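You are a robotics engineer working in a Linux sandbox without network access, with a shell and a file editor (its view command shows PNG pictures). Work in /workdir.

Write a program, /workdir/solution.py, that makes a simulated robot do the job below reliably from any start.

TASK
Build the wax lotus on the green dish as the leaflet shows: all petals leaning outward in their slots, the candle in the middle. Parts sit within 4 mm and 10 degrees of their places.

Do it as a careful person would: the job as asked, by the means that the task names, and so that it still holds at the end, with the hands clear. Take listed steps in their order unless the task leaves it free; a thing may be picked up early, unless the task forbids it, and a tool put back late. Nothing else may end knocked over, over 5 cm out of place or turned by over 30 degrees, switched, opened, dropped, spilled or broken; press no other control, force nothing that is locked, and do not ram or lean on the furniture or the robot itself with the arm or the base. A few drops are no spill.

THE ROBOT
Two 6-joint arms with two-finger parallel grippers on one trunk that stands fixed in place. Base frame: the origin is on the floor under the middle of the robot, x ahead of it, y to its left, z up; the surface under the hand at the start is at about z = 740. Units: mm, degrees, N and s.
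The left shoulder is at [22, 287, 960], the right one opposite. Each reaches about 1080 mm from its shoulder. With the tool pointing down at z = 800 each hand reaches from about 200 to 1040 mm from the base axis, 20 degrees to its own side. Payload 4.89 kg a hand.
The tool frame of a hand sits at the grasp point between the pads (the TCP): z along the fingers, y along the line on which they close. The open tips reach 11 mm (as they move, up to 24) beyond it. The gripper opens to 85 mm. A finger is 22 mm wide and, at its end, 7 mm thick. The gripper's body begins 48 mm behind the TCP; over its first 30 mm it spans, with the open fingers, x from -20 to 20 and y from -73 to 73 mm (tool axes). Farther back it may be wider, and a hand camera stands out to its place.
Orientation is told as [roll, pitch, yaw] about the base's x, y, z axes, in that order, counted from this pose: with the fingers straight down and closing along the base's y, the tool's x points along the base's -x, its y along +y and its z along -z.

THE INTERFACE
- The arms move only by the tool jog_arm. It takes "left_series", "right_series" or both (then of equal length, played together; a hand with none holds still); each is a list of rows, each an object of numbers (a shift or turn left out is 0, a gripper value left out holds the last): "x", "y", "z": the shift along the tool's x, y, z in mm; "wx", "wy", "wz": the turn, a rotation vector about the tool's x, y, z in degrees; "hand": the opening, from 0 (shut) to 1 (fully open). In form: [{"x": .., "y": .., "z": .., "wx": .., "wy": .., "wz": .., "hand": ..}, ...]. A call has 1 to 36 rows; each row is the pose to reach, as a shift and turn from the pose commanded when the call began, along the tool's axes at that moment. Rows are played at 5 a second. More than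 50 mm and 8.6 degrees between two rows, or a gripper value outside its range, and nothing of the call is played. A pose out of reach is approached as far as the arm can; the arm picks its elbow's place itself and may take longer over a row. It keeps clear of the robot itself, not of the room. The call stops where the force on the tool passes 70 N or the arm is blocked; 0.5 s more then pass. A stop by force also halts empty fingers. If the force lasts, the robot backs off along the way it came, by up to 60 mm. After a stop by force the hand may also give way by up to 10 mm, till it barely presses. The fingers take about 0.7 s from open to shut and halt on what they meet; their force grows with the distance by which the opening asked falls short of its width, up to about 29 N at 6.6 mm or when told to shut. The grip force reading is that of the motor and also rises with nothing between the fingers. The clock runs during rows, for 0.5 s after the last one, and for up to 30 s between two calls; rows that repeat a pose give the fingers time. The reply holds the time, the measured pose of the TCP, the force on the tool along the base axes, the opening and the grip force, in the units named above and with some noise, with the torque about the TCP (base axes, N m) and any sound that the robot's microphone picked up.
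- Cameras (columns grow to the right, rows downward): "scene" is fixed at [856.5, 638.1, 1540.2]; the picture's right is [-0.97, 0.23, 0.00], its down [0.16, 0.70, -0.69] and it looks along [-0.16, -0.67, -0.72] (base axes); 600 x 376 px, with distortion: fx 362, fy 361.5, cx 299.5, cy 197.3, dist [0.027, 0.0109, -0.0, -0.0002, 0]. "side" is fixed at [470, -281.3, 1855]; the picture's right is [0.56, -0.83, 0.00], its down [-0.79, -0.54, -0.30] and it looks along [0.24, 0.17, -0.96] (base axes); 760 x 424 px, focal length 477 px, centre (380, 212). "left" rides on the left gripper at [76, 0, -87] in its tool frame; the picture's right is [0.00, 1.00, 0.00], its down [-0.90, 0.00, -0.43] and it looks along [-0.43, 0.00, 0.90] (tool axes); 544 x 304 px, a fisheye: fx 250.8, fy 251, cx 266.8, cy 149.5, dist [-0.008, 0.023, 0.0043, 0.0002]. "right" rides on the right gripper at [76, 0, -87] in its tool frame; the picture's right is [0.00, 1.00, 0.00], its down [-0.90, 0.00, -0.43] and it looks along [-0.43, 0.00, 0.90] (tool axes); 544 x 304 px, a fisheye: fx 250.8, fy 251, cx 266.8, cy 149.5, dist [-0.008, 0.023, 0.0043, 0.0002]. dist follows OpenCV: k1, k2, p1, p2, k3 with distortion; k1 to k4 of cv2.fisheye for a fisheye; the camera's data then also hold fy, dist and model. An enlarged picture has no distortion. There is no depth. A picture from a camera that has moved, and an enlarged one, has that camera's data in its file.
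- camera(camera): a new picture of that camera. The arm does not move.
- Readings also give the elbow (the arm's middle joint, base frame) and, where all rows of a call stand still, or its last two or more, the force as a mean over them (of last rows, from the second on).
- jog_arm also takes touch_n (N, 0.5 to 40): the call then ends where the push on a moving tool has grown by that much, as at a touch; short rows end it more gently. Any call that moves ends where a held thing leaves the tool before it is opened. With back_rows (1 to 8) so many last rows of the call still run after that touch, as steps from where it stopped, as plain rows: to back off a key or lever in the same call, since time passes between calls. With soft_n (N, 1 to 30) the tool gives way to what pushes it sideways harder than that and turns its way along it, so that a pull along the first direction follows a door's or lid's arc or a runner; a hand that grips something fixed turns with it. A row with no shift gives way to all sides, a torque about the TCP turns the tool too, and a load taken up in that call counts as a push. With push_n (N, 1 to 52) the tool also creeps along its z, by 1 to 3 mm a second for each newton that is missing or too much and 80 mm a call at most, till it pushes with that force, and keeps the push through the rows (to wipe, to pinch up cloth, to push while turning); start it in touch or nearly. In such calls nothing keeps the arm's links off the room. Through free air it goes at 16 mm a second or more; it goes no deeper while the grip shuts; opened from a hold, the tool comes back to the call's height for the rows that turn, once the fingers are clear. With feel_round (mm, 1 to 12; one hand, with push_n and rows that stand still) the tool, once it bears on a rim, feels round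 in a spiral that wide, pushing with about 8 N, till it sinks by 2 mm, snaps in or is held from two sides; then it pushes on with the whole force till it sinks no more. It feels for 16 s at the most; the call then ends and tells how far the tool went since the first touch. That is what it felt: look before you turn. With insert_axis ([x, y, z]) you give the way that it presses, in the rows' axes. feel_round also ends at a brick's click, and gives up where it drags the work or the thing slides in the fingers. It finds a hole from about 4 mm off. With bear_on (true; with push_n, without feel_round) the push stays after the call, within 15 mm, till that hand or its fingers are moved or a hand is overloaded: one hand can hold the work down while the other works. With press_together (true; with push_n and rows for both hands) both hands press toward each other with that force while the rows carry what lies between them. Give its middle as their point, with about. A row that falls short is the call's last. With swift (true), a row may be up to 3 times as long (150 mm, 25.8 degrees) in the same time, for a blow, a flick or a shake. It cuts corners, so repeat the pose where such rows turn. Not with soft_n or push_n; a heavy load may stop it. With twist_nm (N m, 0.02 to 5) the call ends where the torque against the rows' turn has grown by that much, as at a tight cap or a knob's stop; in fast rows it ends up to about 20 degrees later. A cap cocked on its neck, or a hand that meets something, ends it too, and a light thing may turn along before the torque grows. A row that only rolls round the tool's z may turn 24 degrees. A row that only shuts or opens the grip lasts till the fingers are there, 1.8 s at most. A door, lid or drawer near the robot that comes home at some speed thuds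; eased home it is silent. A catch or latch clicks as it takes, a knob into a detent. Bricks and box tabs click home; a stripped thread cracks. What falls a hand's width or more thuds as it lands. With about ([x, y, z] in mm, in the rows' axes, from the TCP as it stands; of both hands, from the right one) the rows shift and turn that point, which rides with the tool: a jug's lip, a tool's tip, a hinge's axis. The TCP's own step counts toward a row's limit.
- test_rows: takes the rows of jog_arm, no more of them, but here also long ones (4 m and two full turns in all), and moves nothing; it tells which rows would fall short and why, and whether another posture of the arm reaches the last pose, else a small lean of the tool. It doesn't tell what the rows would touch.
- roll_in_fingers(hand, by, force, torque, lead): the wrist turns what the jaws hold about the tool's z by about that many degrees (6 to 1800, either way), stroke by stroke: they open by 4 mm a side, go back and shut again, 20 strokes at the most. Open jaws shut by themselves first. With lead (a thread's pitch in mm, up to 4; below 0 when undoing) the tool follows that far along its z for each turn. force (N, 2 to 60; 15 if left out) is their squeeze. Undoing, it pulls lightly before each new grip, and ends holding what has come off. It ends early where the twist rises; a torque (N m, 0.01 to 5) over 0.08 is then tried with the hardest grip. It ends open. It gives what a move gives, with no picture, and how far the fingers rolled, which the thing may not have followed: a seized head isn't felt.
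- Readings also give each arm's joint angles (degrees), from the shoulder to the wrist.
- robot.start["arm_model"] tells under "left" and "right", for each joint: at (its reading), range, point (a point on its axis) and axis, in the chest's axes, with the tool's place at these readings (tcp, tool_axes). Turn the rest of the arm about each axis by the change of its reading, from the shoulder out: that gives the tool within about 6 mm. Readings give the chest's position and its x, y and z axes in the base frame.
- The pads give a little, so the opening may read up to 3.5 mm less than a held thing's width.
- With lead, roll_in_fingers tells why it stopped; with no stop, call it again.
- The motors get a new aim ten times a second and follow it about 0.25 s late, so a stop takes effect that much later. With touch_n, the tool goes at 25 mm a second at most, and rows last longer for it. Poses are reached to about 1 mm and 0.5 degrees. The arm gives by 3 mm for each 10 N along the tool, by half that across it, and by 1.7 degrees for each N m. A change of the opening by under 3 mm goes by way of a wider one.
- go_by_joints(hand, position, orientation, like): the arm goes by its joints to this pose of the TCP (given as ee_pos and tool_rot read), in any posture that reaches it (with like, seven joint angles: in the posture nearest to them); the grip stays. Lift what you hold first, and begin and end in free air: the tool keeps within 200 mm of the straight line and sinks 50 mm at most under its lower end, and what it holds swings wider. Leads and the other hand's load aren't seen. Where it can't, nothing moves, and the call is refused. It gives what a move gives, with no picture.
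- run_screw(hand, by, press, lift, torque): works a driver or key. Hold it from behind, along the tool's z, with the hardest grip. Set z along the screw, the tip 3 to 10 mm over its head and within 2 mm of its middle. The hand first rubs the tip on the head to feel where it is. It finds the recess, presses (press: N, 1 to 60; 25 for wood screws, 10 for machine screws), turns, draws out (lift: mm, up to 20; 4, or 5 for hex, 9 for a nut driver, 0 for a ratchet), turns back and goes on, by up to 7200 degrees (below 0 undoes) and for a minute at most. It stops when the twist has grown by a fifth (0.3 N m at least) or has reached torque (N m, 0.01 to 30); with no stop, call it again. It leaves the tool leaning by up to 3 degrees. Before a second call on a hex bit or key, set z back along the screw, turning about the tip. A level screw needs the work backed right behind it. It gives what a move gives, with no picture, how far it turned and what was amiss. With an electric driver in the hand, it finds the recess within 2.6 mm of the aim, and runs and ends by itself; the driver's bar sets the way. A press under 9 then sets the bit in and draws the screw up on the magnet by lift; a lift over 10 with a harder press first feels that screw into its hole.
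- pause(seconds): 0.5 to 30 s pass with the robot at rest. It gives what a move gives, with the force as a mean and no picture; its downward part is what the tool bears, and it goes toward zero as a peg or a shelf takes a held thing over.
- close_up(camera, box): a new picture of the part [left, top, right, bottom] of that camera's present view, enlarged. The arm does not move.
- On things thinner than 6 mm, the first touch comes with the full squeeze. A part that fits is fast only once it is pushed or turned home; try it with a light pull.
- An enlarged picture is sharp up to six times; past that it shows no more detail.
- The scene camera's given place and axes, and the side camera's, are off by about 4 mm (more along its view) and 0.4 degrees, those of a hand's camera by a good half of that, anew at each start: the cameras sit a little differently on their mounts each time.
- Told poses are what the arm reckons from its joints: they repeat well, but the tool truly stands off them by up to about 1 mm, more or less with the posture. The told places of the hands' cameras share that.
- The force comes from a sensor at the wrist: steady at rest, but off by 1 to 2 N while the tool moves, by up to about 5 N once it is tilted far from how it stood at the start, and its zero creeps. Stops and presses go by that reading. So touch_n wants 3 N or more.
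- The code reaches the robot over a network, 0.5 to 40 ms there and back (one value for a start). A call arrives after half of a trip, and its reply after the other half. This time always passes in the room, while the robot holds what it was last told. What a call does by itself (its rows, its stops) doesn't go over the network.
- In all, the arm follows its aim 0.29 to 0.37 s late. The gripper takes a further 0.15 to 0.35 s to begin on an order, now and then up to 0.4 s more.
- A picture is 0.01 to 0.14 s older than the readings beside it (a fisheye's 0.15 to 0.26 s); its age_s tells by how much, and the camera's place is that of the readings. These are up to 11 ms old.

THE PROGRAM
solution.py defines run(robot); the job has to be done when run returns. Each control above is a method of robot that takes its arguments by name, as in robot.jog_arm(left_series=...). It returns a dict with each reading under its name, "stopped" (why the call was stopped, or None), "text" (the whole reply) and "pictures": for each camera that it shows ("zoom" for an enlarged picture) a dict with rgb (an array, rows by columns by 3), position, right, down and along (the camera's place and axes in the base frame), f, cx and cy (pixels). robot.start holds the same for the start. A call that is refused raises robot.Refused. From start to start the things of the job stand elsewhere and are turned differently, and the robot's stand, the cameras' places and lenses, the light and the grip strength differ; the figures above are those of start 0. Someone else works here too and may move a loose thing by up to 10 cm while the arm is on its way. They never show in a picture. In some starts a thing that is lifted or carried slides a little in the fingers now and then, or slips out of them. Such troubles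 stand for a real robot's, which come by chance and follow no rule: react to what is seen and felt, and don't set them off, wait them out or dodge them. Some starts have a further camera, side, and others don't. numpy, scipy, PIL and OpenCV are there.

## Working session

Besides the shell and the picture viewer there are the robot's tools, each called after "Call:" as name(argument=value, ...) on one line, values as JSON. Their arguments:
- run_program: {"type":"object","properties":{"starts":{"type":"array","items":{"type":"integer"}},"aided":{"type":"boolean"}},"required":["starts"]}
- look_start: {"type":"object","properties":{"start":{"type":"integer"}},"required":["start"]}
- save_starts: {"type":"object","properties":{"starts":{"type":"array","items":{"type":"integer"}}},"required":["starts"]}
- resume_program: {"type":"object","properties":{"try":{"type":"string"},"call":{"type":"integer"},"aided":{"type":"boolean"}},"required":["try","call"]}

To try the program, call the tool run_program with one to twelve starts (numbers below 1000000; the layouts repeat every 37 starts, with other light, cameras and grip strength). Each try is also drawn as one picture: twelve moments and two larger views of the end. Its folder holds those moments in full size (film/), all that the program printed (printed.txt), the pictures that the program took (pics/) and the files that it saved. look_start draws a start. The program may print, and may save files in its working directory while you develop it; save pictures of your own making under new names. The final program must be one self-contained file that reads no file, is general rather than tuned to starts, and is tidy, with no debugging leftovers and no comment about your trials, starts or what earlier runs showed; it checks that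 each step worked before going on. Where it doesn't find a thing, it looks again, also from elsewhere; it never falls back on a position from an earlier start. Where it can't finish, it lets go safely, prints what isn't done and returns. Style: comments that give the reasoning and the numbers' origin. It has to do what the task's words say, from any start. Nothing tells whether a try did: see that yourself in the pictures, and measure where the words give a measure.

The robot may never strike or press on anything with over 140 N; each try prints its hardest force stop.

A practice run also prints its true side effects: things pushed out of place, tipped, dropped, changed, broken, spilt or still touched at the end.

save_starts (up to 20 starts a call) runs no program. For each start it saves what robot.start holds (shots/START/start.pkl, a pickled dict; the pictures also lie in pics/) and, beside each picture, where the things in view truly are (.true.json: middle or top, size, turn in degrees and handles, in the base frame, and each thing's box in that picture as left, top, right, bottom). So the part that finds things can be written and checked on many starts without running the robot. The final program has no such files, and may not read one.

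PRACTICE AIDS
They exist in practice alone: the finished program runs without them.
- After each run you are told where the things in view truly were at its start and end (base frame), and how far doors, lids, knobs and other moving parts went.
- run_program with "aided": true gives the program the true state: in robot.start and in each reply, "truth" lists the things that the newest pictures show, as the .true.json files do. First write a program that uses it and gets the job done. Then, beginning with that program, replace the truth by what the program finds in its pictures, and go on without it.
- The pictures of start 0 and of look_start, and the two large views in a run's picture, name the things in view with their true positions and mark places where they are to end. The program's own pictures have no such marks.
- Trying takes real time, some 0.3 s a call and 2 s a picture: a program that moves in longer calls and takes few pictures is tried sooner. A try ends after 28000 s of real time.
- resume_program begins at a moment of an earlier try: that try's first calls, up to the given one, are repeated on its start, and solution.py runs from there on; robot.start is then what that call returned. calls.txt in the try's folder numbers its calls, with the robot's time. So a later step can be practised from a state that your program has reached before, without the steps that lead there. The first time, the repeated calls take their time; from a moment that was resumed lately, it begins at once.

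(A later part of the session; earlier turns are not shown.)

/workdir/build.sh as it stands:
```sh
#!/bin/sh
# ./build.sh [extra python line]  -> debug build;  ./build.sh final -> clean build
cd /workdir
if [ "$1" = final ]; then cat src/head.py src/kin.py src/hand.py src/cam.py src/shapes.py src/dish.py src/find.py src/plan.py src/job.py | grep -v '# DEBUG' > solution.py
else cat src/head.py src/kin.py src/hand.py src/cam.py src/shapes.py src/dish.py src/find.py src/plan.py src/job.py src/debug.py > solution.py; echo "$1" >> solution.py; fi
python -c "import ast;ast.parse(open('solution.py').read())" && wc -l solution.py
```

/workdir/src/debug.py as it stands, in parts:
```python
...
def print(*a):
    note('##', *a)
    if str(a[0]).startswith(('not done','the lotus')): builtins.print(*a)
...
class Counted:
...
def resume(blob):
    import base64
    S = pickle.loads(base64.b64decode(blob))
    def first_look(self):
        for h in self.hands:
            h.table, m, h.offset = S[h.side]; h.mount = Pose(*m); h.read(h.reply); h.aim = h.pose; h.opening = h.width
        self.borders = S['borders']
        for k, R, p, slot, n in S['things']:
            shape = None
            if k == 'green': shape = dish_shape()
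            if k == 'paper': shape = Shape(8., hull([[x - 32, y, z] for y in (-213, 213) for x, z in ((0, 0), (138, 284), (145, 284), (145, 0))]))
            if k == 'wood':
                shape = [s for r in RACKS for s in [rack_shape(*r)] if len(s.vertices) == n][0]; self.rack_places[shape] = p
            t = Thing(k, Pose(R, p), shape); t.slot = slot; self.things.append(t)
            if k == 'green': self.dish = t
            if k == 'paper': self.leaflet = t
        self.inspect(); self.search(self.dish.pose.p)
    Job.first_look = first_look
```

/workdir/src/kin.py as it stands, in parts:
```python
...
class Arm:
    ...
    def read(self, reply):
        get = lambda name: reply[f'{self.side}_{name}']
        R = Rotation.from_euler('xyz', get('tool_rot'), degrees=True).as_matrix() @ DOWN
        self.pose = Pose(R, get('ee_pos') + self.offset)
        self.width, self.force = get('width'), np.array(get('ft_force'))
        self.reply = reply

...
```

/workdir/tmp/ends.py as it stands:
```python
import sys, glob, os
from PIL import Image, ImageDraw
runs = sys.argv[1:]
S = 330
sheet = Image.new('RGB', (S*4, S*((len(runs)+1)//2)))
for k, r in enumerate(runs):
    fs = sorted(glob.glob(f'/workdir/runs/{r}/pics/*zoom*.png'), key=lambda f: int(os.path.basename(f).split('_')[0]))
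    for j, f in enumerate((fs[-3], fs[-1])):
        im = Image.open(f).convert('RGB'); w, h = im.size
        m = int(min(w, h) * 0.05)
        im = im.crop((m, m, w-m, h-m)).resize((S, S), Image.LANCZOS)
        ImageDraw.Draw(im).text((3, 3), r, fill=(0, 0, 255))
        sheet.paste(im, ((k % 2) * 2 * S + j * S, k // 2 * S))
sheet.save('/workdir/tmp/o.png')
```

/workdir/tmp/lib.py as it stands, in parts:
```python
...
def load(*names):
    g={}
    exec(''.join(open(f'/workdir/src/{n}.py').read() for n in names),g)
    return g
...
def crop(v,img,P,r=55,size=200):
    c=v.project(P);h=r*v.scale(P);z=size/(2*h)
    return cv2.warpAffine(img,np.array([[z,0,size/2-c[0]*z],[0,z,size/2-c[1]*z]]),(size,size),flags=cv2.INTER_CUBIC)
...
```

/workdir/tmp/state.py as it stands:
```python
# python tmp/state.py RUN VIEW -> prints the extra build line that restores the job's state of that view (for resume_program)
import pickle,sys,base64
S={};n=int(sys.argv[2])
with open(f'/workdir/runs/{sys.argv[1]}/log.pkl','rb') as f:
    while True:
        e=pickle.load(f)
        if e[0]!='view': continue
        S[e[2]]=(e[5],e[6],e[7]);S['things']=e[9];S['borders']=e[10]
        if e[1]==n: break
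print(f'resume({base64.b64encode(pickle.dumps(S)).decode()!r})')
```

```bash
cd /workdir && python - <<'EOF'
import re
s=open('tmp/state.py').read()
s=s.replace("print(f'resume(", """st=pickle.load(open(f'/workdir/shots/{int(sys.argv[1].split("start")[1])%37%20}/start.pkl','rb'))
S['start']={'arm_model':st['arm_model'],'chest position':st['chest position'],
  'pictures':{h:dict({k:st['pictures'][h][k] for k in ('f','cx','cy')},shape=st['pictures'][h]['rgb'].shape) for h in ('left','right')}}
print(f'resume(""")
open('tmp/state.py','w').write(s)
s=open('src/debug.py').read()
s=s.replace("""    S = pickle.loads(base64.b64decode(blob))
""","""    S = pickle.loads(base64.b64decode(blob))
    for p in S['start']['pictures'].values(): p['rgb'] = np.zeros(p['shape'], np.uint8)
    Counted.start = property(lambda self: {**S['start'], **self._r.start, 'pictures': S['start']['pictures']})
""")
open('src/debug.py','w').write(s)
EOF
./build.sh "$(python tmp/state.py 016_start17 194)"
```

```text
2428 solution.py
```

Call:
resume_program(try="016_start17", call=614, aided=true)

```text
start 17: the program ran to its end; ended at 2496 s after 530 calls; force stops 0; side effects: none; picture: runs/024_start17/film.png
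truly, at the start (base frame, mm): large red petal middle [809.0, 493.0, 742.0], turned -51.0 degrees; large red petal middle [713.0, 148.0, 777.0], turned -94.0 degrees; large red petal middle [962.0, 452.0, 742.0], turned -109.0 degrees; large red petal middle [608.0, 249.0, 742.0], turned -175.0 degrees; large red petal middle [755.0, 332.0, 748.0], turned 114.0 degrees; large red petal middle [887.0, 244.0, 749.0], turned 78.0 degrees; large red petal middle [973.0, 356.0, 742.0], turned 119.0 degrees; large red petal middle [573.0, 90.0, 742.0], turned -176.0 degrees; medium pink petal middle [727.0, -108.0, 744.0], turned 25.0 degrees; medium pink petal middle [564.0, -269.0, 742.0], turned 40.0 degrees; medium pink petal middle [567.0, -164.0, 742.0], turned -100.0 degrees; medium pink petal middle [627.0, -113.0, 742.0], turned -170.0 degrees; medium pink petal middle [799.0, -353.0, 744.0], turned -180.0 degrees; medium pink petal middle [878.0, -369.0, 748.0], turned 3.0 degrees; small white petal middle [924.0, 35.0, 743.0], turned -133.0 degrees; small white petal middle [860.0, -121.0, 753.0], turned -114.0 degrees
truly, at the end (base frame, mm): large red petal middle [672.0, -28.0, 779.0], turned 112.0 degrees; large red petal middle [829.0, 37.0, 779.0], turned -68.0 degrees; large red petal middle [829.0, -28.0, 779.0], turned -113.0 degrees; large red petal middle [718.0, -73.0, 779.0], turned 157.0 degrees; large red petal middle [783.0, -73.0, 779.0], turned -158.0 degrees; large red petal middle [672.0, 38.0, 779.0], turned 67.0 degrees; large red petal middle [783.0, 83.0, 779.0], turned -23.0 degrees; large red petal middle [718.0, 83.0, 779.0], turned 22.0 degrees; medium pink petal middle [751.0, 63.0, 795.0], turned 0.0 degrees; medium pink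 petal middle [801.0, 34.0, 795.0], turned -60.0 degrees; medium pink petal middle [750.0, -54.0, 795.0], turned 180.0 degrees; medium pink petal middle [801.0, -24.0, 795.0], turned -120.0 degrees; medium pink petal middle [700.0, -25.0, 795.0], turned 120.0 degrees; medium pink petal middle [700.0, 34.0, 795.0], turned 60.0 degrees; small white petal middle [760.0, -24.0, 803.0], turned -162.0 degrees; small white petal middle [761.0, 35.0, 803.0], turned -18.0 degrees
the lotus is built
built 20 real 1680 cpu 187 MB 207
```

```bash
cd /workdir; grep "##" runs/024_start17/log.txt | cut -c1-110; python tmp/ends.py 024_start17; python -c "
from PIL import Image; im=Image.open('/workdir/tmp/o.png'); im.crop((0,0,660,330)).save('/workdir/tmp/o.png')"; ./build.sh
```

```text
  1362    42 c12 ## laying a white part down elsewhere
  1436   149 c40 ## laying a white part down elsewhere
  1516   257 c68 ## laying a pink part down elsewhere
  1592   359 c96 ## laying a pink part down elsewhere
  1667   447 c124 ## laying a white part down elsewhere
  1779   589 c174 ## pink part 13 is in place
  1822   649 c197 ## pink part 14 is in place
  1922   811 c246 ## white part 15 is in place
  1988   925 c283 ## white part 16 is in place
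  2059  1049 c328 ## white part 17 is in place
  2059  1052 c328 ## laying a white part down elsewhere
  2176  1226 c388 ## white part 18 is in place
  2176  1227 c388 ## pushing a white part into the open
  2233  1304 c406 ## pushing a white part into the open
  2289  1385 c424 ## laying a candle part down elsewhere
  2328  1441 c444 ## pushing a white part into the open
  2438  1601 c500 ## white part 19 is in place
  2478  1659 c523 ## candle part 20 is in place
  2490  1676 c529 ## the lotus is built
2428 solution.py
```

View /workdir/tmp/o.png

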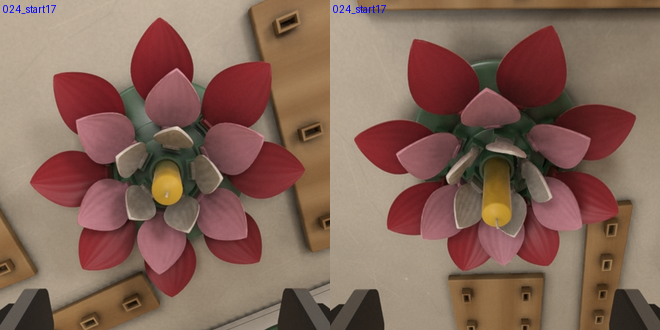

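Call:
run_program(starts=[41,54,39,42,46,51,53,56])

```text
start 41: the program ran to its end; ended at 1633 s after 794 calls; force stops 0; side effects: none; picture: runs/025_start41/film.png
truly, at the start (base frame, mm): large red petal middle [535.0, 322.0, 748.0], turned -118.0 degrees; large red petal middle [345.0, 167.0, 742.0], turned 82.0 degrees; large red petal middle [640.0, 387.0, 742.0], turned -166.0 degrees; large red petal middle [564.0, 89.0, 742.0], turned -83.0 degrees; large red petal middle [737.0, 413.0, 742.0], turned -65.0 degrees; large red petal middle [848.0, 269.0, 742.0], turned -166.0 degrees; large red petal middle [710.0, 147.0, 755.0], turned 0.0 degrees; large red petal middle [414.0, 55.0, 742.0], turned 78.0 degrees; medium pink petal middle [390.0, -248.0, 742.0], turned -151.0 degrees; medium pink petal middle [380.0, -105.0, 742.0], turned -44.0 degrees; medium pink petal middle [461.0, -94.0, 742.0], turned 2.0 degrees; medium pink petal middle [513.0, -436.0, 742.0], turned 90.0 degrees; medium pink petal middle [647.0, -198.0, 744.0], turned 79.0 degrees; medium pink petal middle [534.0, -303.0, 756.0], turned 141.0 degrees; small white petal middle [408.0, -19.0, 743.0], turned 50.0 degrees; small white petal middle [778.0, -169.0, 750.0], turned -35.0 degrees
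truly, at the end (base frame, mm): large red petal middle [522.0, -13.0, 779.0], turned 67.0 degrees; large red petal middle [633.0, -124.0, 779.0], turned -158.0 degrees; large red petal middle [679.0, -78.0, 779.0], turned -113.0 degrees; large red petal middle [679.0, -13.0, 779.0], turned -68.0 degrees; large red petal middle [568.0, -123.0, 779.0], turned 157.0 degrees; large red petal middle [633.0, 33.0, 779.0], turned -23.0 degrees; large red petal middle [522.0, -77.0, 779.0], turned 112.0 degrees; large red petal middle [568.0, 33.0, 779.0], turned 22.0 degrees; medium pink petal middle [550.0, -74.0, 795.0], turned 120.0 degrees; medium pink petal middle [600.0, -104.0, 795.0], turned 180.0 degrees; medium pink petal middle [600.0, 13.0, 795.0], turned 0.0 degrees; medium pink petal middle [651.0, -75.0, 795.0], turned -120.0 degrees; medium pink petal middle [651.0, -16.0, 795.0], turned -60.0 degrees; medium pink petal middle [550.0, -16.0, 795.0], turned 60.0 degrees; small white petal middle [633.0, -45.0, 803.0], turned -90.0 degrees; small white petal middle [610.0, -76.0, 803.0], turned -162.0 degrees
the lotus is built
built 20 real 2736 cpu 216 MB 376

start 54: the program ran to its end; ended at 1793 s after 829 calls; force stops 0; side effects: none; picture: runs/025_start54/film.png
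truly, at the start (base frame, mm): large red petal middle [809.0, 493.0, 742.0], turned -51.0 degrees; large red petal middle [713.0, 148.0, 777.0], turned -94.0 degrees; large red petal middle [962.0, 452.0, 742.0], turned -109.0 degrees; large red petal middle [608.0, 249.0, 742.0], turned -175.0 degrees; large red petal middle [755.0, 332.0, 748.0], turned 114.0 degrees; large red petal middle [887.0, 244.0, 749.0], turned 78.0 degrees; large red petal middle [973.0, 356.0, 742.0], turned 119.0 degrees; large red petal middle [573.0, 90.0, 742.0], turned -176.0 degrees; medium pink petal middle [727.0, -108.0, 744.0], turned 25.0 degrees; medium pink petal middle [564.0, -269.0, 742.0], turned 40.0 degrees; medium pink petal middle [567.0, -164.0, 742.0], turned -100.0 degrees; medium pink petal middle [627.0, -113.0, 742.0], turned -170.0 degrees; medium pink petal middle [799.0, -353.0, 744.0], turned -180.0 degrees; medium pink petal middle [878.0, -369.0, 748.0], turned 3.0 degrees; small white petal middle [924.0, 35.0, 743.0], turned -133.0 degrees; small white petal middle [860.0, -121.0, 753.0], turned -114.0 degrees
truly, at the end (base frame, mm): large red petal middle [783.0, 83.0, 779.0], turned -23.0 degrees; large red petal middle [829.0, 37.0, 779.0], turned -68.0 degrees; large red petal middle [829.0, -27.0, 779.0], turned -113.0 degrees; large red petal middle [672.0, -27.0, 779.0], turned 112.0 degrees; large red petal middle [783.0, -74.0, 779.0], turned -158.0 degrees; large red petal middle [672.0, 37.0, 779.0], turned 67.0 degrees; large red petal middle [718.0, -74.0, 779.0], turned 157.0 degrees; large red petal middle [718.0, 83.0, 779.0], turned 22.0 degrees; medium pink petal middle [700.0, 34.0, 795.0], turned 60.0 degrees; medium pink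 petal middle [801.0, -24.0, 795.0], turned -120.0 degrees; medium pink petal middle [751.0, -54.0, 795.0], turned 180.0 degrees; medium pink petal middle [801.0, 34.0, 795.0], turned -60.0 degrees; medium pink petal middle [751.0, 63.0, 795.0], turned 0.0 degrees; medium pink petal middle [700.0, -25.0, 795.0], turned 120.0 degrees; small white petal middle [760.0, -26.0, 803.0], turned -162.0 degrees; small white petal middle [761.0, 35.0, 803.0], turned -18.0 degrees
the lotus is built
built 20 real 3031 cpu 379 MB 509

start 39: the program ran to its end; ended at 1515 s after 709 calls; force stops 0; side effects: none; picture: runs/025_start39/film.png
truly, at the start (base frame, mm): large red petal middle [454.0, 90.0, 742.0], turned 114.0 degrees; large red petal middle [600.0, 200.0, 777.0], turned -90.0 degrees; large red petal middle [847.0, 417.0, 742.0], turned -168.0 degrees; large red petal middle [464.0, 197.0, 742.0], turned 45.0 degrees; large red petal middle [695.0, 159.0, 748.0], turned -35.0 degrees; large red petal middle [640.0, 384.0, 748.0], turned -106.0 degrees; large red petal middle [795.0, 312.0, 748.0], turned 123.0 degrees; large red petal middle [783.0, 93.0, 742.0], turned 91.0 degrees; medium pink petal middle [674.0, -226.0, 749.0], turned 112.0 degrees; medium pink petal middle [498.0, -66.0, 742.0], turned -77.0 degrees; medium pink petal middle [477.0, -201.0, 742.0], turned -41.0 degrees; medium pink petal middle [691.0, -353.0, 744.0], turned 176.0 degrees; medium pink petal middle [521.0, -429.0, 742.0], turned 152.0 degrees; medium pink petal middle [656.0, -466.0, 743.0], turned 65.0 degrees; small white petal middle [806.0, -133.0, 753.0], turned 151.0 degrees; small white petal middle [675.0, -430.0, 743.0], turned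 -144.0 degrees
truly, at the end (base frame, mm): large red petal middle [729.0, -28.0, 779.0], turned -113.0 degrees; large red petal middle [618.0, -73.0, 779.0], turned 157.0 degrees; large red petal middle [572.0, 38.0, 779.0], turned 67.0 degrees; large red petal middle [683.0, -73.0, 779.0], turned -158.0 degrees; large red petal middle [618.0, 84.0, 779.0], turned 22.0 degrees; large red petal middle [729.0, 37.0, 779.0], turned -68.0 degrees; large red petal middle [572.0, -27.0, 779.0], turned 112.0 degrees; large red petal middle [683.0, 83.0, 779.0], turned -23.0 degrees; medium pink petal middle [701.0, 34.0, 795.0], turned -60.0 degrees; medium pink petal middle [600.0, 34.0, 795.0], turned 60.0 degrees; medium pink petal middle [650.0, -54.0, 795.0], turned 180.0 degrees; medium pink petal middle [651.0, 64.0, 795.0], turned 0.0 degrees; medium pink petal middle [600.0, -24.0, 795.0], turned 120.0 degrees; medium pink petal middle [701.0, -24.0, 795.0], turned -120.0 degrees; small white petal middle [683.0, 5.0, 803.0], turned -90.0 degrees; small white petal middle [661.0, -25.0, 803.0], turned -162.0 degrees
the lotus is built
built 20 real 2467 cpu 194 MB 372

start 42: the program ran to its end; ended at 1553 s after 750 calls; force stops 0; side effects: none; picture: runs/025_start42/film.png
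truly, at the start (base frame, mm): large red petal middle [488.0, 180.0, 742.0], turned 34.0 degrees; large red petal middle [398.0, -37.0, 742.0], turned -171.0 degrees; large red petal middle [622.0, 65.0, 748.0], turned -72.0 degrees; large red petal middle [732.0, 368.0, 742.0], turned -1.0 degrees; large red petal middle [900.0, 286.0, 742.0], turned 52.0 degrees; large red petal middle [519.0, 252.0, 742.0], turned 165.0 degrees; large red petal middle [780.0, 132.0, 748.0], turned 47.0 degrees; large red petal middle [908.0, 181.0, 742.0], turned 47.0 degrees; medium pink petal middle [730.0, -562.0, 742.0], turned 169.0 degrees; medium pink petal middle [557.0, -293.0, 756.0], turned -165.0 degrees; medium pink petal middle [679.0, -433.0, 743.0], turned -21.0 degrees; medium pink petal middle [573.0, -191.0, 742.0], turned -9.0 degrees; medium pink petal middle [447.0, -365.0, 742.0], turned -49.0 degrees; medium pink petal middle [419.0, -203.0, 742.0], turned 96.0 degrees; small white petal middle [817.0, -513.0, 743.0], turned -94.0 degrees; small white petal middle [500.0, -105.0, 743.0], turned 14.0 degrees
truly, at the end (base frame, mm): large red petal middle [618.0, -173.0, 779.0], turned 157.0 degrees; large red petal middle [572.0, -63.0, 779.0], turned 67.0 degrees; large red petal middle [683.0, -17.0, 779.0], turned -23.0 degrees; large red petal middle [572.0, -128.0, 779.0], turned 112.0 degrees; large red petal middle [618.0, -17.0, 779.0], turned 22.0 degrees; large red petal middle [729.0, -128.0, 779.0], turned -113.0 degrees; large red petal middle [729.0, -63.0, 779.0], turned -68.0 degrees; large red petal middle [683.0, -173.0, 779.0], turned -158.0 degrees; medium pink petal middle [701.0, -124.0, 795.0], turned -120.0 degrees; medium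 pink petal middle [701.0, -66.0, 795.0], turned -60.0 degrees; medium pink petal middle [600.0, -124.0, 795.0], turned 120.0 degrees; medium pink petal middle [651.0, -37.0, 795.0], turned 0.0 degrees; medium pink petal middle [600.0, -66.0, 795.0], turned 60.0 degrees; medium pink petal middle [651.0, -154.0, 795.0], turned 180.0 degrees; small white petal middle [660.0, -126.0, 803.0], turned -162.0 degrees; small white petal middle [683.0, -95.0, 803.0], turned -90.0 degrees
the lotus is built
built 20 real 2576 cpu 198 MB 376

start 46: the program ran to its end; ended at 1838 s after 850 calls; force stops 0; side effects: none; picture: runs/025_start46/film.png
truly, at the start (base frame, mm): large red petal middle [664.0, 93.0, 742.0], turned -132.0 degrees; large red petal middle [478.0, 231.0, 742.0], turned 51.0 degrees; large red petal middle [476.0, 14.0, 742.0], turned 34.0 degrees; large red petal middle [615.0, 360.0, 742.0], turned 71.0 degrees; large red petal middle [745.0, 150.0, 777.0], turned -90.0 degrees; large red petal middle [775.0, 417.0, 742.0], turned 18.0 degrees; large red petal middle [950.0, 274.0, 742.0], turned -56.0 degrees; large red petal middle [817.0, 113.0, 751.0], turned 52.0 degrees; medium pink petal middle [632.0, -480.0, 742.0], turned 51.0 degrees; medium pink petal middle [809.0, -515.0, 742.0], turned -159.0 degrees; medium pink petal middle [660.0, -366.0, 755.0], turned -179.0 degrees; medium pink petal middle [901.0, -330.0, 742.0], turned -8.0 degrees; medium pink petal middle [799.0, 22.0, 742.0], turned 73.0 degrees; medium pink petal middle [714.0, -251.0, 756.0], turned -153.0 degrees; small white petal middle [566.0, -226.0, 743.0], turned -161.0 degrees; small white petal middle [856.0, -247.0, 745.0], turned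 0.0 degrees
truly, at the end (base frame, mm): large red petal middle [779.0, -12.0, 779.0], turned -68.0 degrees; large red petal middle [733.0, -124.0, 779.0], turned -158.0 degrees; large red petal middle [668.0, -124.0, 779.0], turned 157.0 degrees; large red petal middle [733.0, 33.0, 779.0], turned -23.0 degrees; large red petal middle [668.0, 33.0, 779.0], turned 22.0 degrees; large red petal middle [779.0, -78.0, 779.0], turned -113.0 degrees; large red petal middle [622.0, -77.0, 779.0], turned 112.0 degrees; large red petal middle [622.0, -13.0, 779.0], turned 67.0 degrees; medium pink petal middle [751.0, -74.0, 795.0], turned -120.0 degrees; medium pink petal middle [650.0, -16.0, 795.0], turned 60.0 degrees; medium pink petal middle [650.0, -74.0, 795.0], turned 120.0 degrees; medium pink petal middle [700.0, 13.0, 795.0], turned 0.0 degrees; medium pink petal middle [751.0, -16.0, 795.0], turned -60.0 degrees; medium pink petal middle [701.0, -104.0, 795.0], turned 180.0 degrees; small white petal middle [733.0, -45.0, 803.0], turned -90.0 degrees; small white petal middle [675.0, -64.0, 803.0], turned 126.0 degrees
the lotus is built
built 20 real 3050 cpu 294 MB 367

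start 51: the program ran to its end; ended at 1441 s after 695 calls; force stops 0; side effects: none; picture: runs/025_start51/film.png
truly, at the start (base frame, mm): large red petal middle [787.0, 257.0, 750.0], turned 76.0 degrees; large red petal middle [787.0, 45.0, 742.0], turned 29.0 degrees; large red petal middle [639.0, 440.0, 742.0], turned 68.0 degrees; large red petal middle [866.0, 404.0, 742.0], turned 5.0 degrees; large red petal middle [505.0, 66.0, 742.0], turned -68.0 degrees; large red petal middle [472.0, 156.0, 742.0], turned -70.0 degrees; large red petal middle [770.0, 157.0, 754.0], turned 4.0 degrees; large red petal middle [774.0, 398.0, 742.0], turned 103.0 degrees; medium pink petal middle [518.0, -20.0, 742.0], turned 13.0 degrees; medium pink petal middle [565.0, -274.0, 756.0], turned 48.0 degrees; medium pink petal middle [495.0, -416.0, 742.0], turned -147.0 degrees; medium pink petal middle [692.0, -316.0, 742.0], turned 5.0 degrees; medium pink petal middle [669.0, -261.0, 751.0], turned 117.0 degrees; medium pink petal middle [418.0, -83.0, 742.0], turned 153.0 degrees; small white petal middle [464.0, -225.0, 743.0], turned 48.0 degrees; small white petal middle [783.0, -384.0, 743.0], turned 82.0 degrees
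truly, at the end (base frame, mm): large red petal middle [729.0, -28.0, 779.0], turned -112.0 degrees; large red petal middle [729.0, 38.0, 779.0], turned -67.0 degrees; large red petal middle [618.0, -73.0, 779.0], turned 158.0 degrees; large red petal middle [683.0, 83.0, 779.0], turned -22.0 degrees; large red petal middle [618.0, 83.0, 779.0], turned 23.0 degrees; large red petal middle [683.0, -74.0, 779.0], turned -157.0 degrees; large red petal middle [572.0, -27.0, 779.0], turned 113.0 degrees; large red petal middle [572.0, 37.0, 779.0], turned 68.0 degrees; medium pink petal middle [701.0, -24.0, 795.0], turned -120.0 degrees; medium pink petal middle [650.0, -54.0, 795.0], turned -180.0 degrees; medium pink petal middle [600.0, 34.0, 795.0], turned 60.0 degrees; medium pink petal middle [701.0, 34.0, 795.0], turned -60.0 degrees; medium pink petal middle [600.0, -24.0, 795.0], turned 120.0 degrees; medium pink petal middle [651.0, 64.0, 795.0], turned 0.0 degrees; small white petal middle [661.0, 35.0, 803.0], turned -18.0 degrees; small white petal middle [625.0, -14.0, 803.0], turned 126.0 degrees
the lotus is built
built 20 real 2375 cpu 186 MB 378

start 53: the program ran to its end; ended at 1517 s after 768 calls; force stops 0; side effects: none; picture: runs/025_start53/film.png
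truly, at the start (base frame, mm): large red petal middle [714.0, 347.0, 754.0], turned 176.0 degrees; large red petal middle [539.0, 107.0, 754.0], turned 25.0 degrees; large red petal middle [630.0, 366.0, 742.0], turned 163.0 degrees; large red petal middle [427.0, 59.0, 742.0], turned 20.0 degrees; large red petal middle [640.0, 95.0, 742.0], turned -129.0 degrees; large red petal middle [560.0, 341.0, 743.0], turned -94.0 degrees; large red petal middle [911.0, 279.0, 742.0], turned -66.0 degrees; large red petal middle [722.0, 100.0, 748.0], turned -10.0 degrees; medium pink petal middle [553.0, -480.0, 742.0], turned 59.0 degrees; medium pink petal middle [831.0, -311.0, 742.0], turned -25.0 degrees; medium pink petal middle [386.0, -14.0, 742.0], turned 24.0 degrees; medium pink petal middle [781.0, -421.0, 742.0], turned 111.0 degrees; medium pink petal middle [601.0, -330.0, 748.0], turned 97.0 degrees; medium pink petal middle [397.0, -366.0, 742.0], turned 85.0 degrees; small white petal middle [751.0, -303.0, 743.0], turned -170.0 degrees; small white petal middle [681.0, -279.0, 755.0], turned 90.0 degrees
truly, at the end (base frame, mm): large red petal middle [679.0, -77.0, 779.0], turned -113.0 degrees; large red petal middle [522.0, -78.0, 779.0], turned 112.0 degrees; large red petal middle [568.0, -123.0, 779.0], turned 157.0 degrees; large red petal middle [522.0, -12.0, 779.0], turned 67.0 degrees; large red petal middle [633.0, 33.0, 779.0], turned -23.0 degrees; large red petal middle [679.0, -12.0, 779.0], turned -68.0 degrees; large red petal middle [568.0, 33.0, 779.0], turned 22.0 degrees; large red petal middle [633.0, -124.0, 779.0], turned -158.0 degrees; medium pink petal middle [550.0, -75.0, 795.0], turned 120.0 degrees; medium pink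 petal middle [600.0, 13.0, 795.0], turned 0.0 degrees; medium pink petal middle [651.0, -75.0, 795.0], turned -120.0 degrees; medium pink petal middle [651.0, -16.0, 795.0], turned -60.0 degrees; medium pink petal middle [601.0, -104.0, 795.0], turned 180.0 degrees; medium pink petal middle [550.0, -16.0, 795.0], turned 60.0 degrees; small white petal middle [610.0, -76.0, 803.0], turned -162.0 degrees; small white petal middle [633.0, -45.0, 803.0], turned -90.0 degrees
the lotus is built
built 20 real 2536 cpu 206 MB 372

start 56: the program ran to its end; ended at 1377 s after 703 calls; force stops 0; side effects: none; picture: runs/025_start56/film.png
truly, at the start (base frame, mm): large red petal middle [700.0, 225.0, 777.0], turned -90.0 degrees; large red petal middle [670.0, 305.0, 748.0], turned -107.0 degrees; large red petal middle [795.0, 300.0, 777.0], turned -90.0 degrees; large red petal middle [791.0, 78.0, 742.0], turned -167.0 degrees; large red petal middle [637.0, 152.0, 749.0], turned -62.0 degrees; large red petal middle [942.0, 384.0, 742.0], turned -92.0 degrees; large red petal middle [890.0, 185.0, 748.0], turned 114.0 degrees; large red petal middle [896.0, 4.0, 742.0], turned -162.0 degrees; medium pink petal middle [629.0, 9.0, 742.0], turned -46.0 degrees; medium pink petal middle [641.0, -172.0, 742.0], turned 72.0 degrees; medium pink petal middle [677.0, -428.0, 750.0], turned 126.0 degrees; medium pink petal middle [1018.0, -259.0, 742.0], turned -33.0 degrees; medium pink petal middle [554.0, -310.0, 742.0], turned 159.0 degrees; medium pink petal middle [820.0, -502.0, 742.0], turned -69.0 degrees; small white petal middle [782.0, -369.0, 750.0], turned 108.0 degrees; small white petal middle [921.0, -183.0, 743.0], turned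 -95.0 degrees
truly, at the end (base frame, mm): large red petal middle [783.0, 33.0, 779.0], turned -23.0 degrees; large red petal middle [672.0, -12.0, 779.0], turned 67.0 degrees; large red petal middle [672.0, -78.0, 779.0], turned 112.0 degrees; large red petal middle [829.0, -12.0, 779.0], turned -68.0 degrees; large red petal middle [718.0, -124.0, 779.0], turned 157.0 degrees; large red petal middle [829.0, -78.0, 779.0], turned -113.0 degrees; large red petal middle [783.0, -124.0, 779.0], turned -158.0 degrees; large red petal middle [718.0, 33.0, 779.0], turned 22.0 degrees; medium pink petal middle [700.0, -16.0, 795.0], turned 60.0 degrees; medium pink petal middle [801.0, -16.0, 795.0], turned -60.0 degrees; medium pink petal middle [751.0, 13.0, 795.0], turned 0.0 degrees; medium pink petal middle [700.0, -74.0, 795.0], turned 120.0 degrees; medium pink petal middle [750.0, -104.0, 795.0], turned 180.0 degrees; medium pink petal middle [801.0, -74.0, 795.0], turned -120.0 degrees; small white petal middle [783.0, -45.0, 803.0], turned -90.0 degrees; small white petal middle [760.0, -74.0, 804.0], turned -159.0 degrees
the lotus is built
built 20 real 2366 cpu 172 MB 373
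```

```bash
cd /workdir; python tmp/ends.py 025_start{41,54,39,42,46,51,53,56}; for s in 41 54 39 42 46 51 53 56; do echo == $s; grep -E "##|STOP|SOUND|TRACE" runs/025_start$s/log.txt | grep -v "is in place\|laying\|lotus is" | cut -c1-120; done
```

```text
== 41
    80   177 c47 ## found {'red': 8, 'pink': 6, 'white': 5, 'candle': 1}
   372   514 c173 ## trouble: the grasp on the red part failed
  1429  2412 c700 ## pushing a white part into the open
== 54
    80   260 c47 ## found {'red': 8, 'pink': 6, 'white': 4, 'candle': 1}
   173   354 c74 ## trouble: the white part is not where it was
   317   531 c144 ## pushing a white part into the open
   408   663 c182 ## pushing a white part into the open
   467   754 c204 ## pushing a white part into the open
   818  1368 c357 ## pushing a red part into the open
  1602  2762 c746 ## pushing a white part into the open
== 39
    82   176 c47 ## found {'red': 8, 'pink': 6, 'white': 5, 'candle': 1}
== 42
    81   168 c47 ## found {'red': 8, 'pink': 6, 'white': 5, 'candle': 1}
   359   481 c171 ## trouble: the grasp on the red part failed
== 46
    82   176 c47 ## found {'red': 8, 'pink': 6, 'white': 5, 'candle': 1}
   169   271 c80 STOP stopped in row 6 (right hand): the held thing left the tool; the commanded pose is now the measure
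   169   271 c80 SOUND ['heard: thud']
   171   271 c80 ## trouble: the white part has left the fingers
   571   855 c260 STOP stopped in row 19 (left hand): the held thing left the tool; the commanded pose is now the measur
   571   855 c260 SOUND ['heard: thud']
   576   855 c260 ## trouble: the red part has left the fingers
  1402  2329 c630 ## trouble: the white part has left the fingers
  1402  2330 c631 STOP stopped in row 2 (right hand): the held thing left the tool; the commanded pose is now the measur
== 51
    82   173 c47 ## found {'red': 8, 'pink': 6, 'white': 5, 'candle': 1}
== 53
    80   172 c47 ## found {'red': 8, 'pink': 6, 'white': 5, 'candle': 1}
   428   636 c210 STOP stopped in row 9 (left hand): the held thing left the tool; the commanded pose is now the measure
   428   636 c210 SOUND ['heard: thud']
   430   636 c210 ## trouble: the red part has left the fingers
  1316  2221 c663 ## pushing a white part into the open
== 56
    77   166 c47 ## found {'red': 8, 'pink': 6, 'white': 5, 'candle': 1}
  1208  2052 c613 ## pushing a white part into the open
```

View /workdir/tmp/o.png

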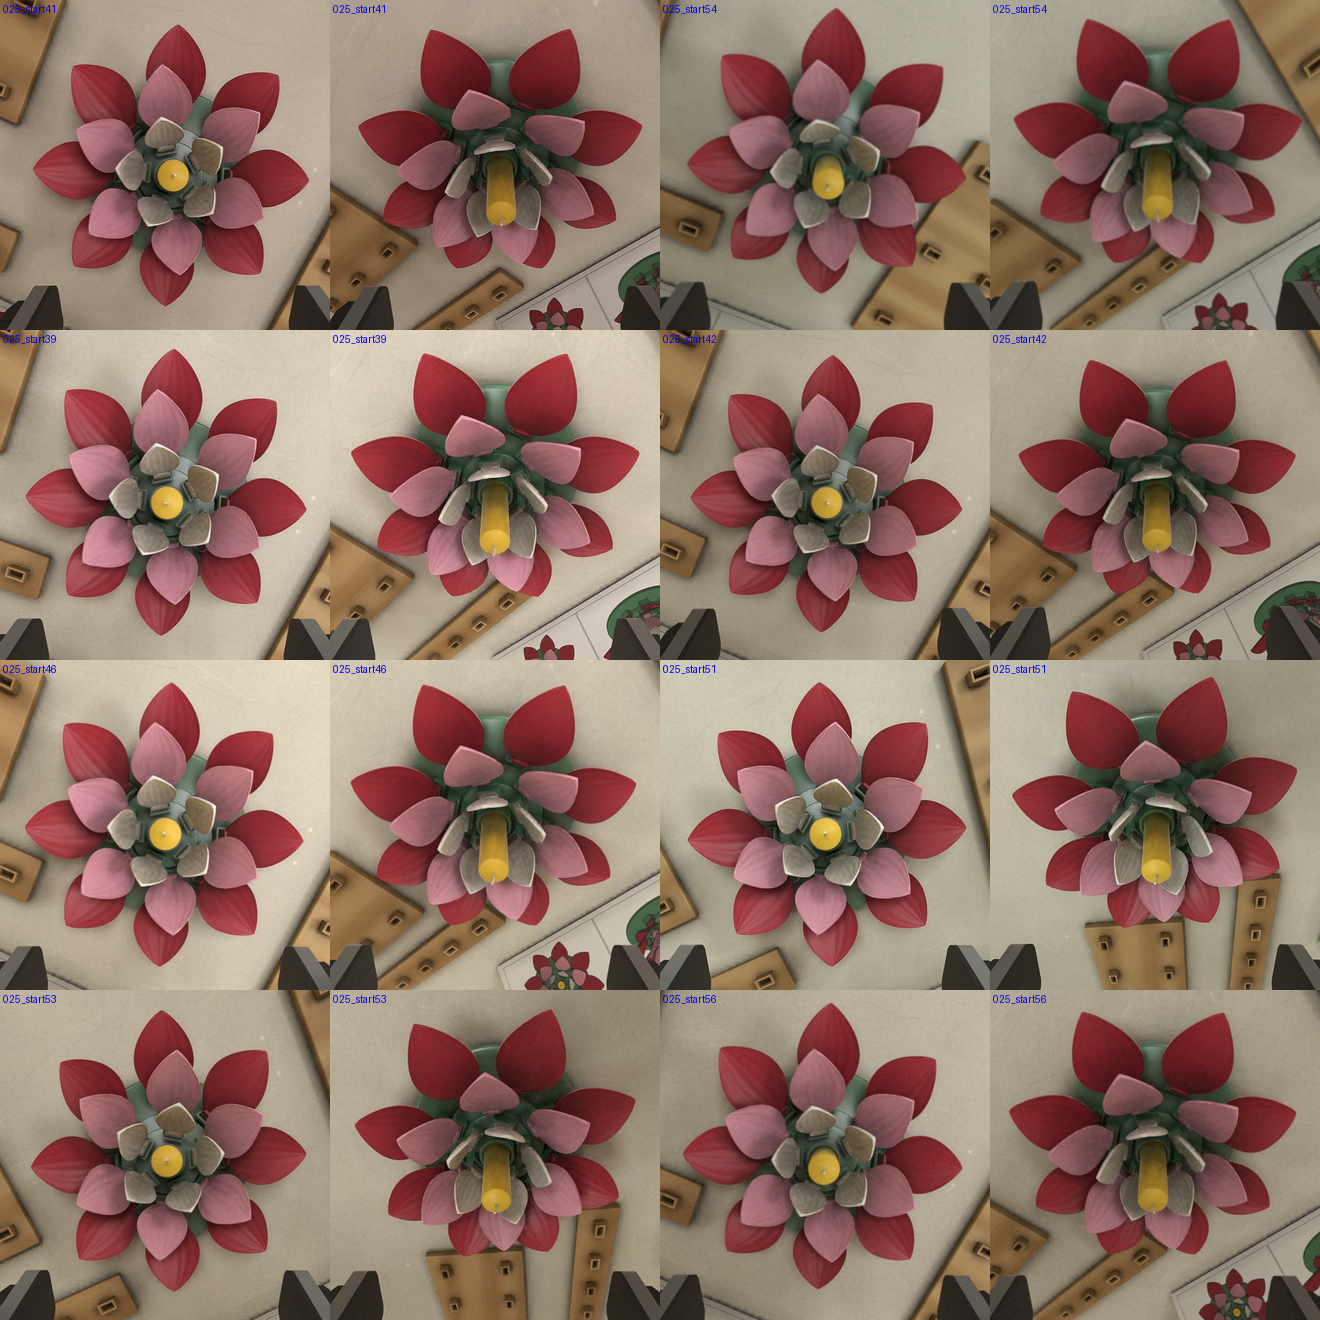

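```bash
cd /workdir && for x in "46 140 172" "46 550 577" "46 1385 1403" "53 405 431"; do set -- $x; echo == $x; awk -v a=$2 -v b=$3 '$1>=a && $1<=b' runs/025_start$1/log.txt | grep -v "settled\|found" | cut -c1-150; done; echo; grep -E "white" runs/025_start56/log.txt | grep -E "seated|in place" | cut -c1-140; grep -B12 "white part 1[5-9] is in place" runs/025_start56/log.txt | grep -E "down| in \[|aim" | cut -c1-100; echo; for x in "41 355 373" "42 345 360"; do set -- $x; echo == $x; awk -v a=$2 -v b=$3 '$1>=a && $1<=b' runs/025_start$1/log.txt | cut -c1-150; done
```

```text
== 46 140 172
   148   245 c68 searched [ 440.8 -135.3  755. ] {'red': 8, 'pink': 6, 'white': 5, 'candle': 1}
   148   246 c68 ## laying a white part down elsewhere
   155   254 c72 pick white [ 611.8 -158.7  744.3] right ends cost 3.56 tilt 0.36 theta 79.14
   161   258 c74 table -0.85
   164   261 c76 closed ends 0.87 68.30 68.04 [-0.3  0.6  0.2]
   169   269 c79 held white q 0.84 views [30] moved [-2.3  0.8 -0.3] [-0.5  1.5  1.4] up [-0.3 -9.8  1.8] low 113.83
   169   271 c80 STOP stopped in row 6 (right hand): the held thing left the tool; the commanded pose is now the measured one
   169   271 c80 SOUND ['heard: thud']
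   171   271 c80 ## trouble: the white part has left the fingers
== 46 550 577
   559   830 c253 pick red [614.  359.6 752.1] left edges cost 1.58 tilt 22.40 theta 20.00
   567   840 c256 closed edges 0.95 49.60 50.00 [-0.5  0.2 -0.1]
   571   849 c259 held red q 0.94 views [83] moved [-0.1  1.7 -1.8] [ 1.2 -0.6 -1.5] up [ 0.2 -6.6  7.5] low 112.66
   571   849 c259 slot 7 0.62
   571   855 c260 STOP stopped in row 19 (left hand): the held thing left the tool; the commanded pose is now the measured one
   571   855 c260 SOUND ['heard: thud']
   576   855 c260 ## trouble: the red part has left the fingers
== 46 1385 1403
  1397  2322 c627 table -0.58
  1400  2326 c629 closed collar 1.48 15.30 15.00 [-0.6  2.1  1.4]
  1402  2329 c630 ## trouble: the white part has left the fingers
  1402  2330 c631 STOP stopped in row 2 (right hand): the held thing left the tool; the commanded pose is now the measured one
== 53 405 431
   405   598 c199 seated red q 0.97 views [68] moved [-0.4  0.1 -0.2] [ 0.1  0.  -0. ] up [ 0.  -0.9 10. ] low 13.28
   405   598 c199 ## red part 6 is in place
   416   617 c203 pick red [630.1 364.8 752.1] left edges cost 1.49 tilt 22.40 theta 20.00
   424   626 c206 closed edges 0.51 49.80 50.00 [-0.4  0.4  0. ]
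   428   633 c209 held red q 0.94 views [71] moved [ 0.5  0.8 -1.7] [ 0.8 -1.  -1.1] up [ 0.2 -6.6  7.5] low 113.30
   428   633 c209 slot 2 0.58
   428   636 c210 STOP stopped in row 9 (left hand): the held thing left the tool; the commanded pose is now the measured one
   428   636 c210 SOUND ['heard: thud']
   430   636 c210 ## trouble: the red part has left the fingers

   944  1547 c476 seated white q 0.70 views [154] moved [-0.4  1.6  0.2] [ 1.4 -0.2 -1.1] up [ 0.  -0.6 10. ] low 29.56
   944  1547 c476 ## white part 15 is in place
  1009  1674 c512 seated white q 0.69 views [166] moved [0.7 1.2 0.7] [ 1.6 -0.2  0.2] up [ 0.  -0.6 10. ] low 30.02
  1009  1674 c512 ## white part 16 is in place
  1084  1825 c551 seated white q 0.74 views [178] moved [0.3 0.2 0.9] [-0.1  0.5 -0.5] up [-0.1 -0.9 10. ] low 30.22
  1084  1825 c551 ## white part 17 is in place
  1208  2052 c613 seated white q 0.67 views [196] moved [0.1 0.2 0.8] [ 0.1  0.7 -0.4] up [-0.1 -0.9 10. ] low 30.19
  1208  2052 c613 ## white part 18 is in place
  1317  2267 c673 seated white q 0.47 views [213] moved [ 0.5 -1.3  0.4] [ 0.6 -1.   1.2] up [ 0.2 -0.8 10. ] low 29.93
  1317  2267 c673 ## white part 19 is in place
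  1371  2358 c702 seated white q 0.77 views [221, 222, 223] moved [-0.5  0.8  0.1] [ 0.8  0.  -0.1] up [-0.  -0.7 10. ] low 29.49
  1371  2359 c702 seated white q 0.72 views [221, 222, 223] moved [0.5 0.2 0.4] [ 0.1 -0.4  1. ] up [ 0.1 -0.9 10. ] low 29.81
  1371  2359 c702 seated white q 0.77 views [221, 222, 223] moved [0.3 1.3 0.5] [ 1.2 -0.  -0.2] up [ 0.  -0.7 10. ] low 29.90
  1371  2359 c702 seated white q 0.75 views [221, 222, 223] moved [-0.1  0.6  0.1] [0.4 0.1 0.5] up [-0.  -0.8 10. ] low 29.53
  1371  2359 c702 seated white q 0.68 views [221, 222, 223] moved [0.1 1.3 0.2] [ 5.2 -0.   2.5] up [-0.  0. 10.] low 29.71
   934  1526 c469 aim [ 0.1  0.8 24.5] [ 0.5  0.  -0.2]
   940  1537 c472 down 0.00 0.00 11.04 0.00 [-0.7  0.4  2.3]
   940  1539 c473 in [ -0.5   1.1 -11.2] [1.1 0.2 0.4]
   999  1651 c505 aim [-0.1 -0.3 26.4] [-2.7 -0.3 -1.2]
  1004  1662 c508 down 0.00 0.00 13.66 0.00 [-0.1  0.5  2.1]
  1004  1664 c509 in [  0.4   0.7 -14.1] [-0.4 -0.3 -0.3]
  1075  1797 c544 aim [-0.7  0.1 24.5] [-0.2  0.7 -0.4]
  1080  1811 c547 down 0.00 0.00 11.59 0.00 [ 0.7 -0.2  1. ]
  1080  1813 c548 in [  0.2  -0.1 -11.2] [-0.4 -0.3  0.2]
  1198  2023 c606 aim [-0.8  0.6 24.7] [-0.3  0.7 -0.3]
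  1204  2038 c609 down 0.00 0.00 11.73 0.00 [-1.1  0.5  0.4]
  1204  2040 c610 in [  1.2   0.5 -11.1] [ 0.1 -0.8  0.3]
  1300  2212 c660 aim [ 0.6  1.2 24.3] [ 1.2 -1.7  0.6]
  1305  2224 c663 down 0.00 0.00 5.53 0.00 [ 0.5  0.1 -1.5]
  1307  2234 c665 down 0.00 1.00 5.64 0.00 [ 0.5  0.2 -2.2]
  1310  2243 c667 down 0.00 -1.00 5.99 0.00 [ 0.6  0.3 -1.8]
  1312  2256 c669 down 1.20 0.00 12.61 0.00 [0.4 0.  3.6]
  1312  2259 c670 in [  0.5   0.2 -12.4] [ 0.1  0.2 -0.1]

== 41 355 373
   359   499 c168 found red q 0.93 views [56, 57] moved [-0.4 -0.6 -0.7] [-1.7  0.5  0.5] up [ 0.1 -5.5  8.3] low -0.28
   359   499 c168 settled 0.93 [ 0.1 -5.5  8.3] -0.28
   359   500 c168 pick red [535.  322.2 758. ] left edges cost 4.89 tilt 15.47 theta 21.14
   367   508 c171 closed edges 6.45 11.50 50.00 [-2.1 -2.8 17.6]
   372   514 c173 ## trouble: the grasp on the red part failed
== 42 345 360
   346   470 c166 found red q 0.93 views [54, 55] moved [ 0.4 -0.1 -0.9] [-1.1 -0.7 -1. ] up [-0.1 -5.5  8.4] low -0.62
   346   470 c166 settled 0.93 [-0.1 -5.5  8.4] -0.62
   346   470 c166 pick red [780.5 132.  758.4] left edges cost 3.14 tilt 24.17 theta 12.19
   354   476 c169 closed edges 4.40 12.90 50.00 [ 0.3 -0.9  8.4]
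   359   481 c171 ## trouble: the grasp on the red part failed
```

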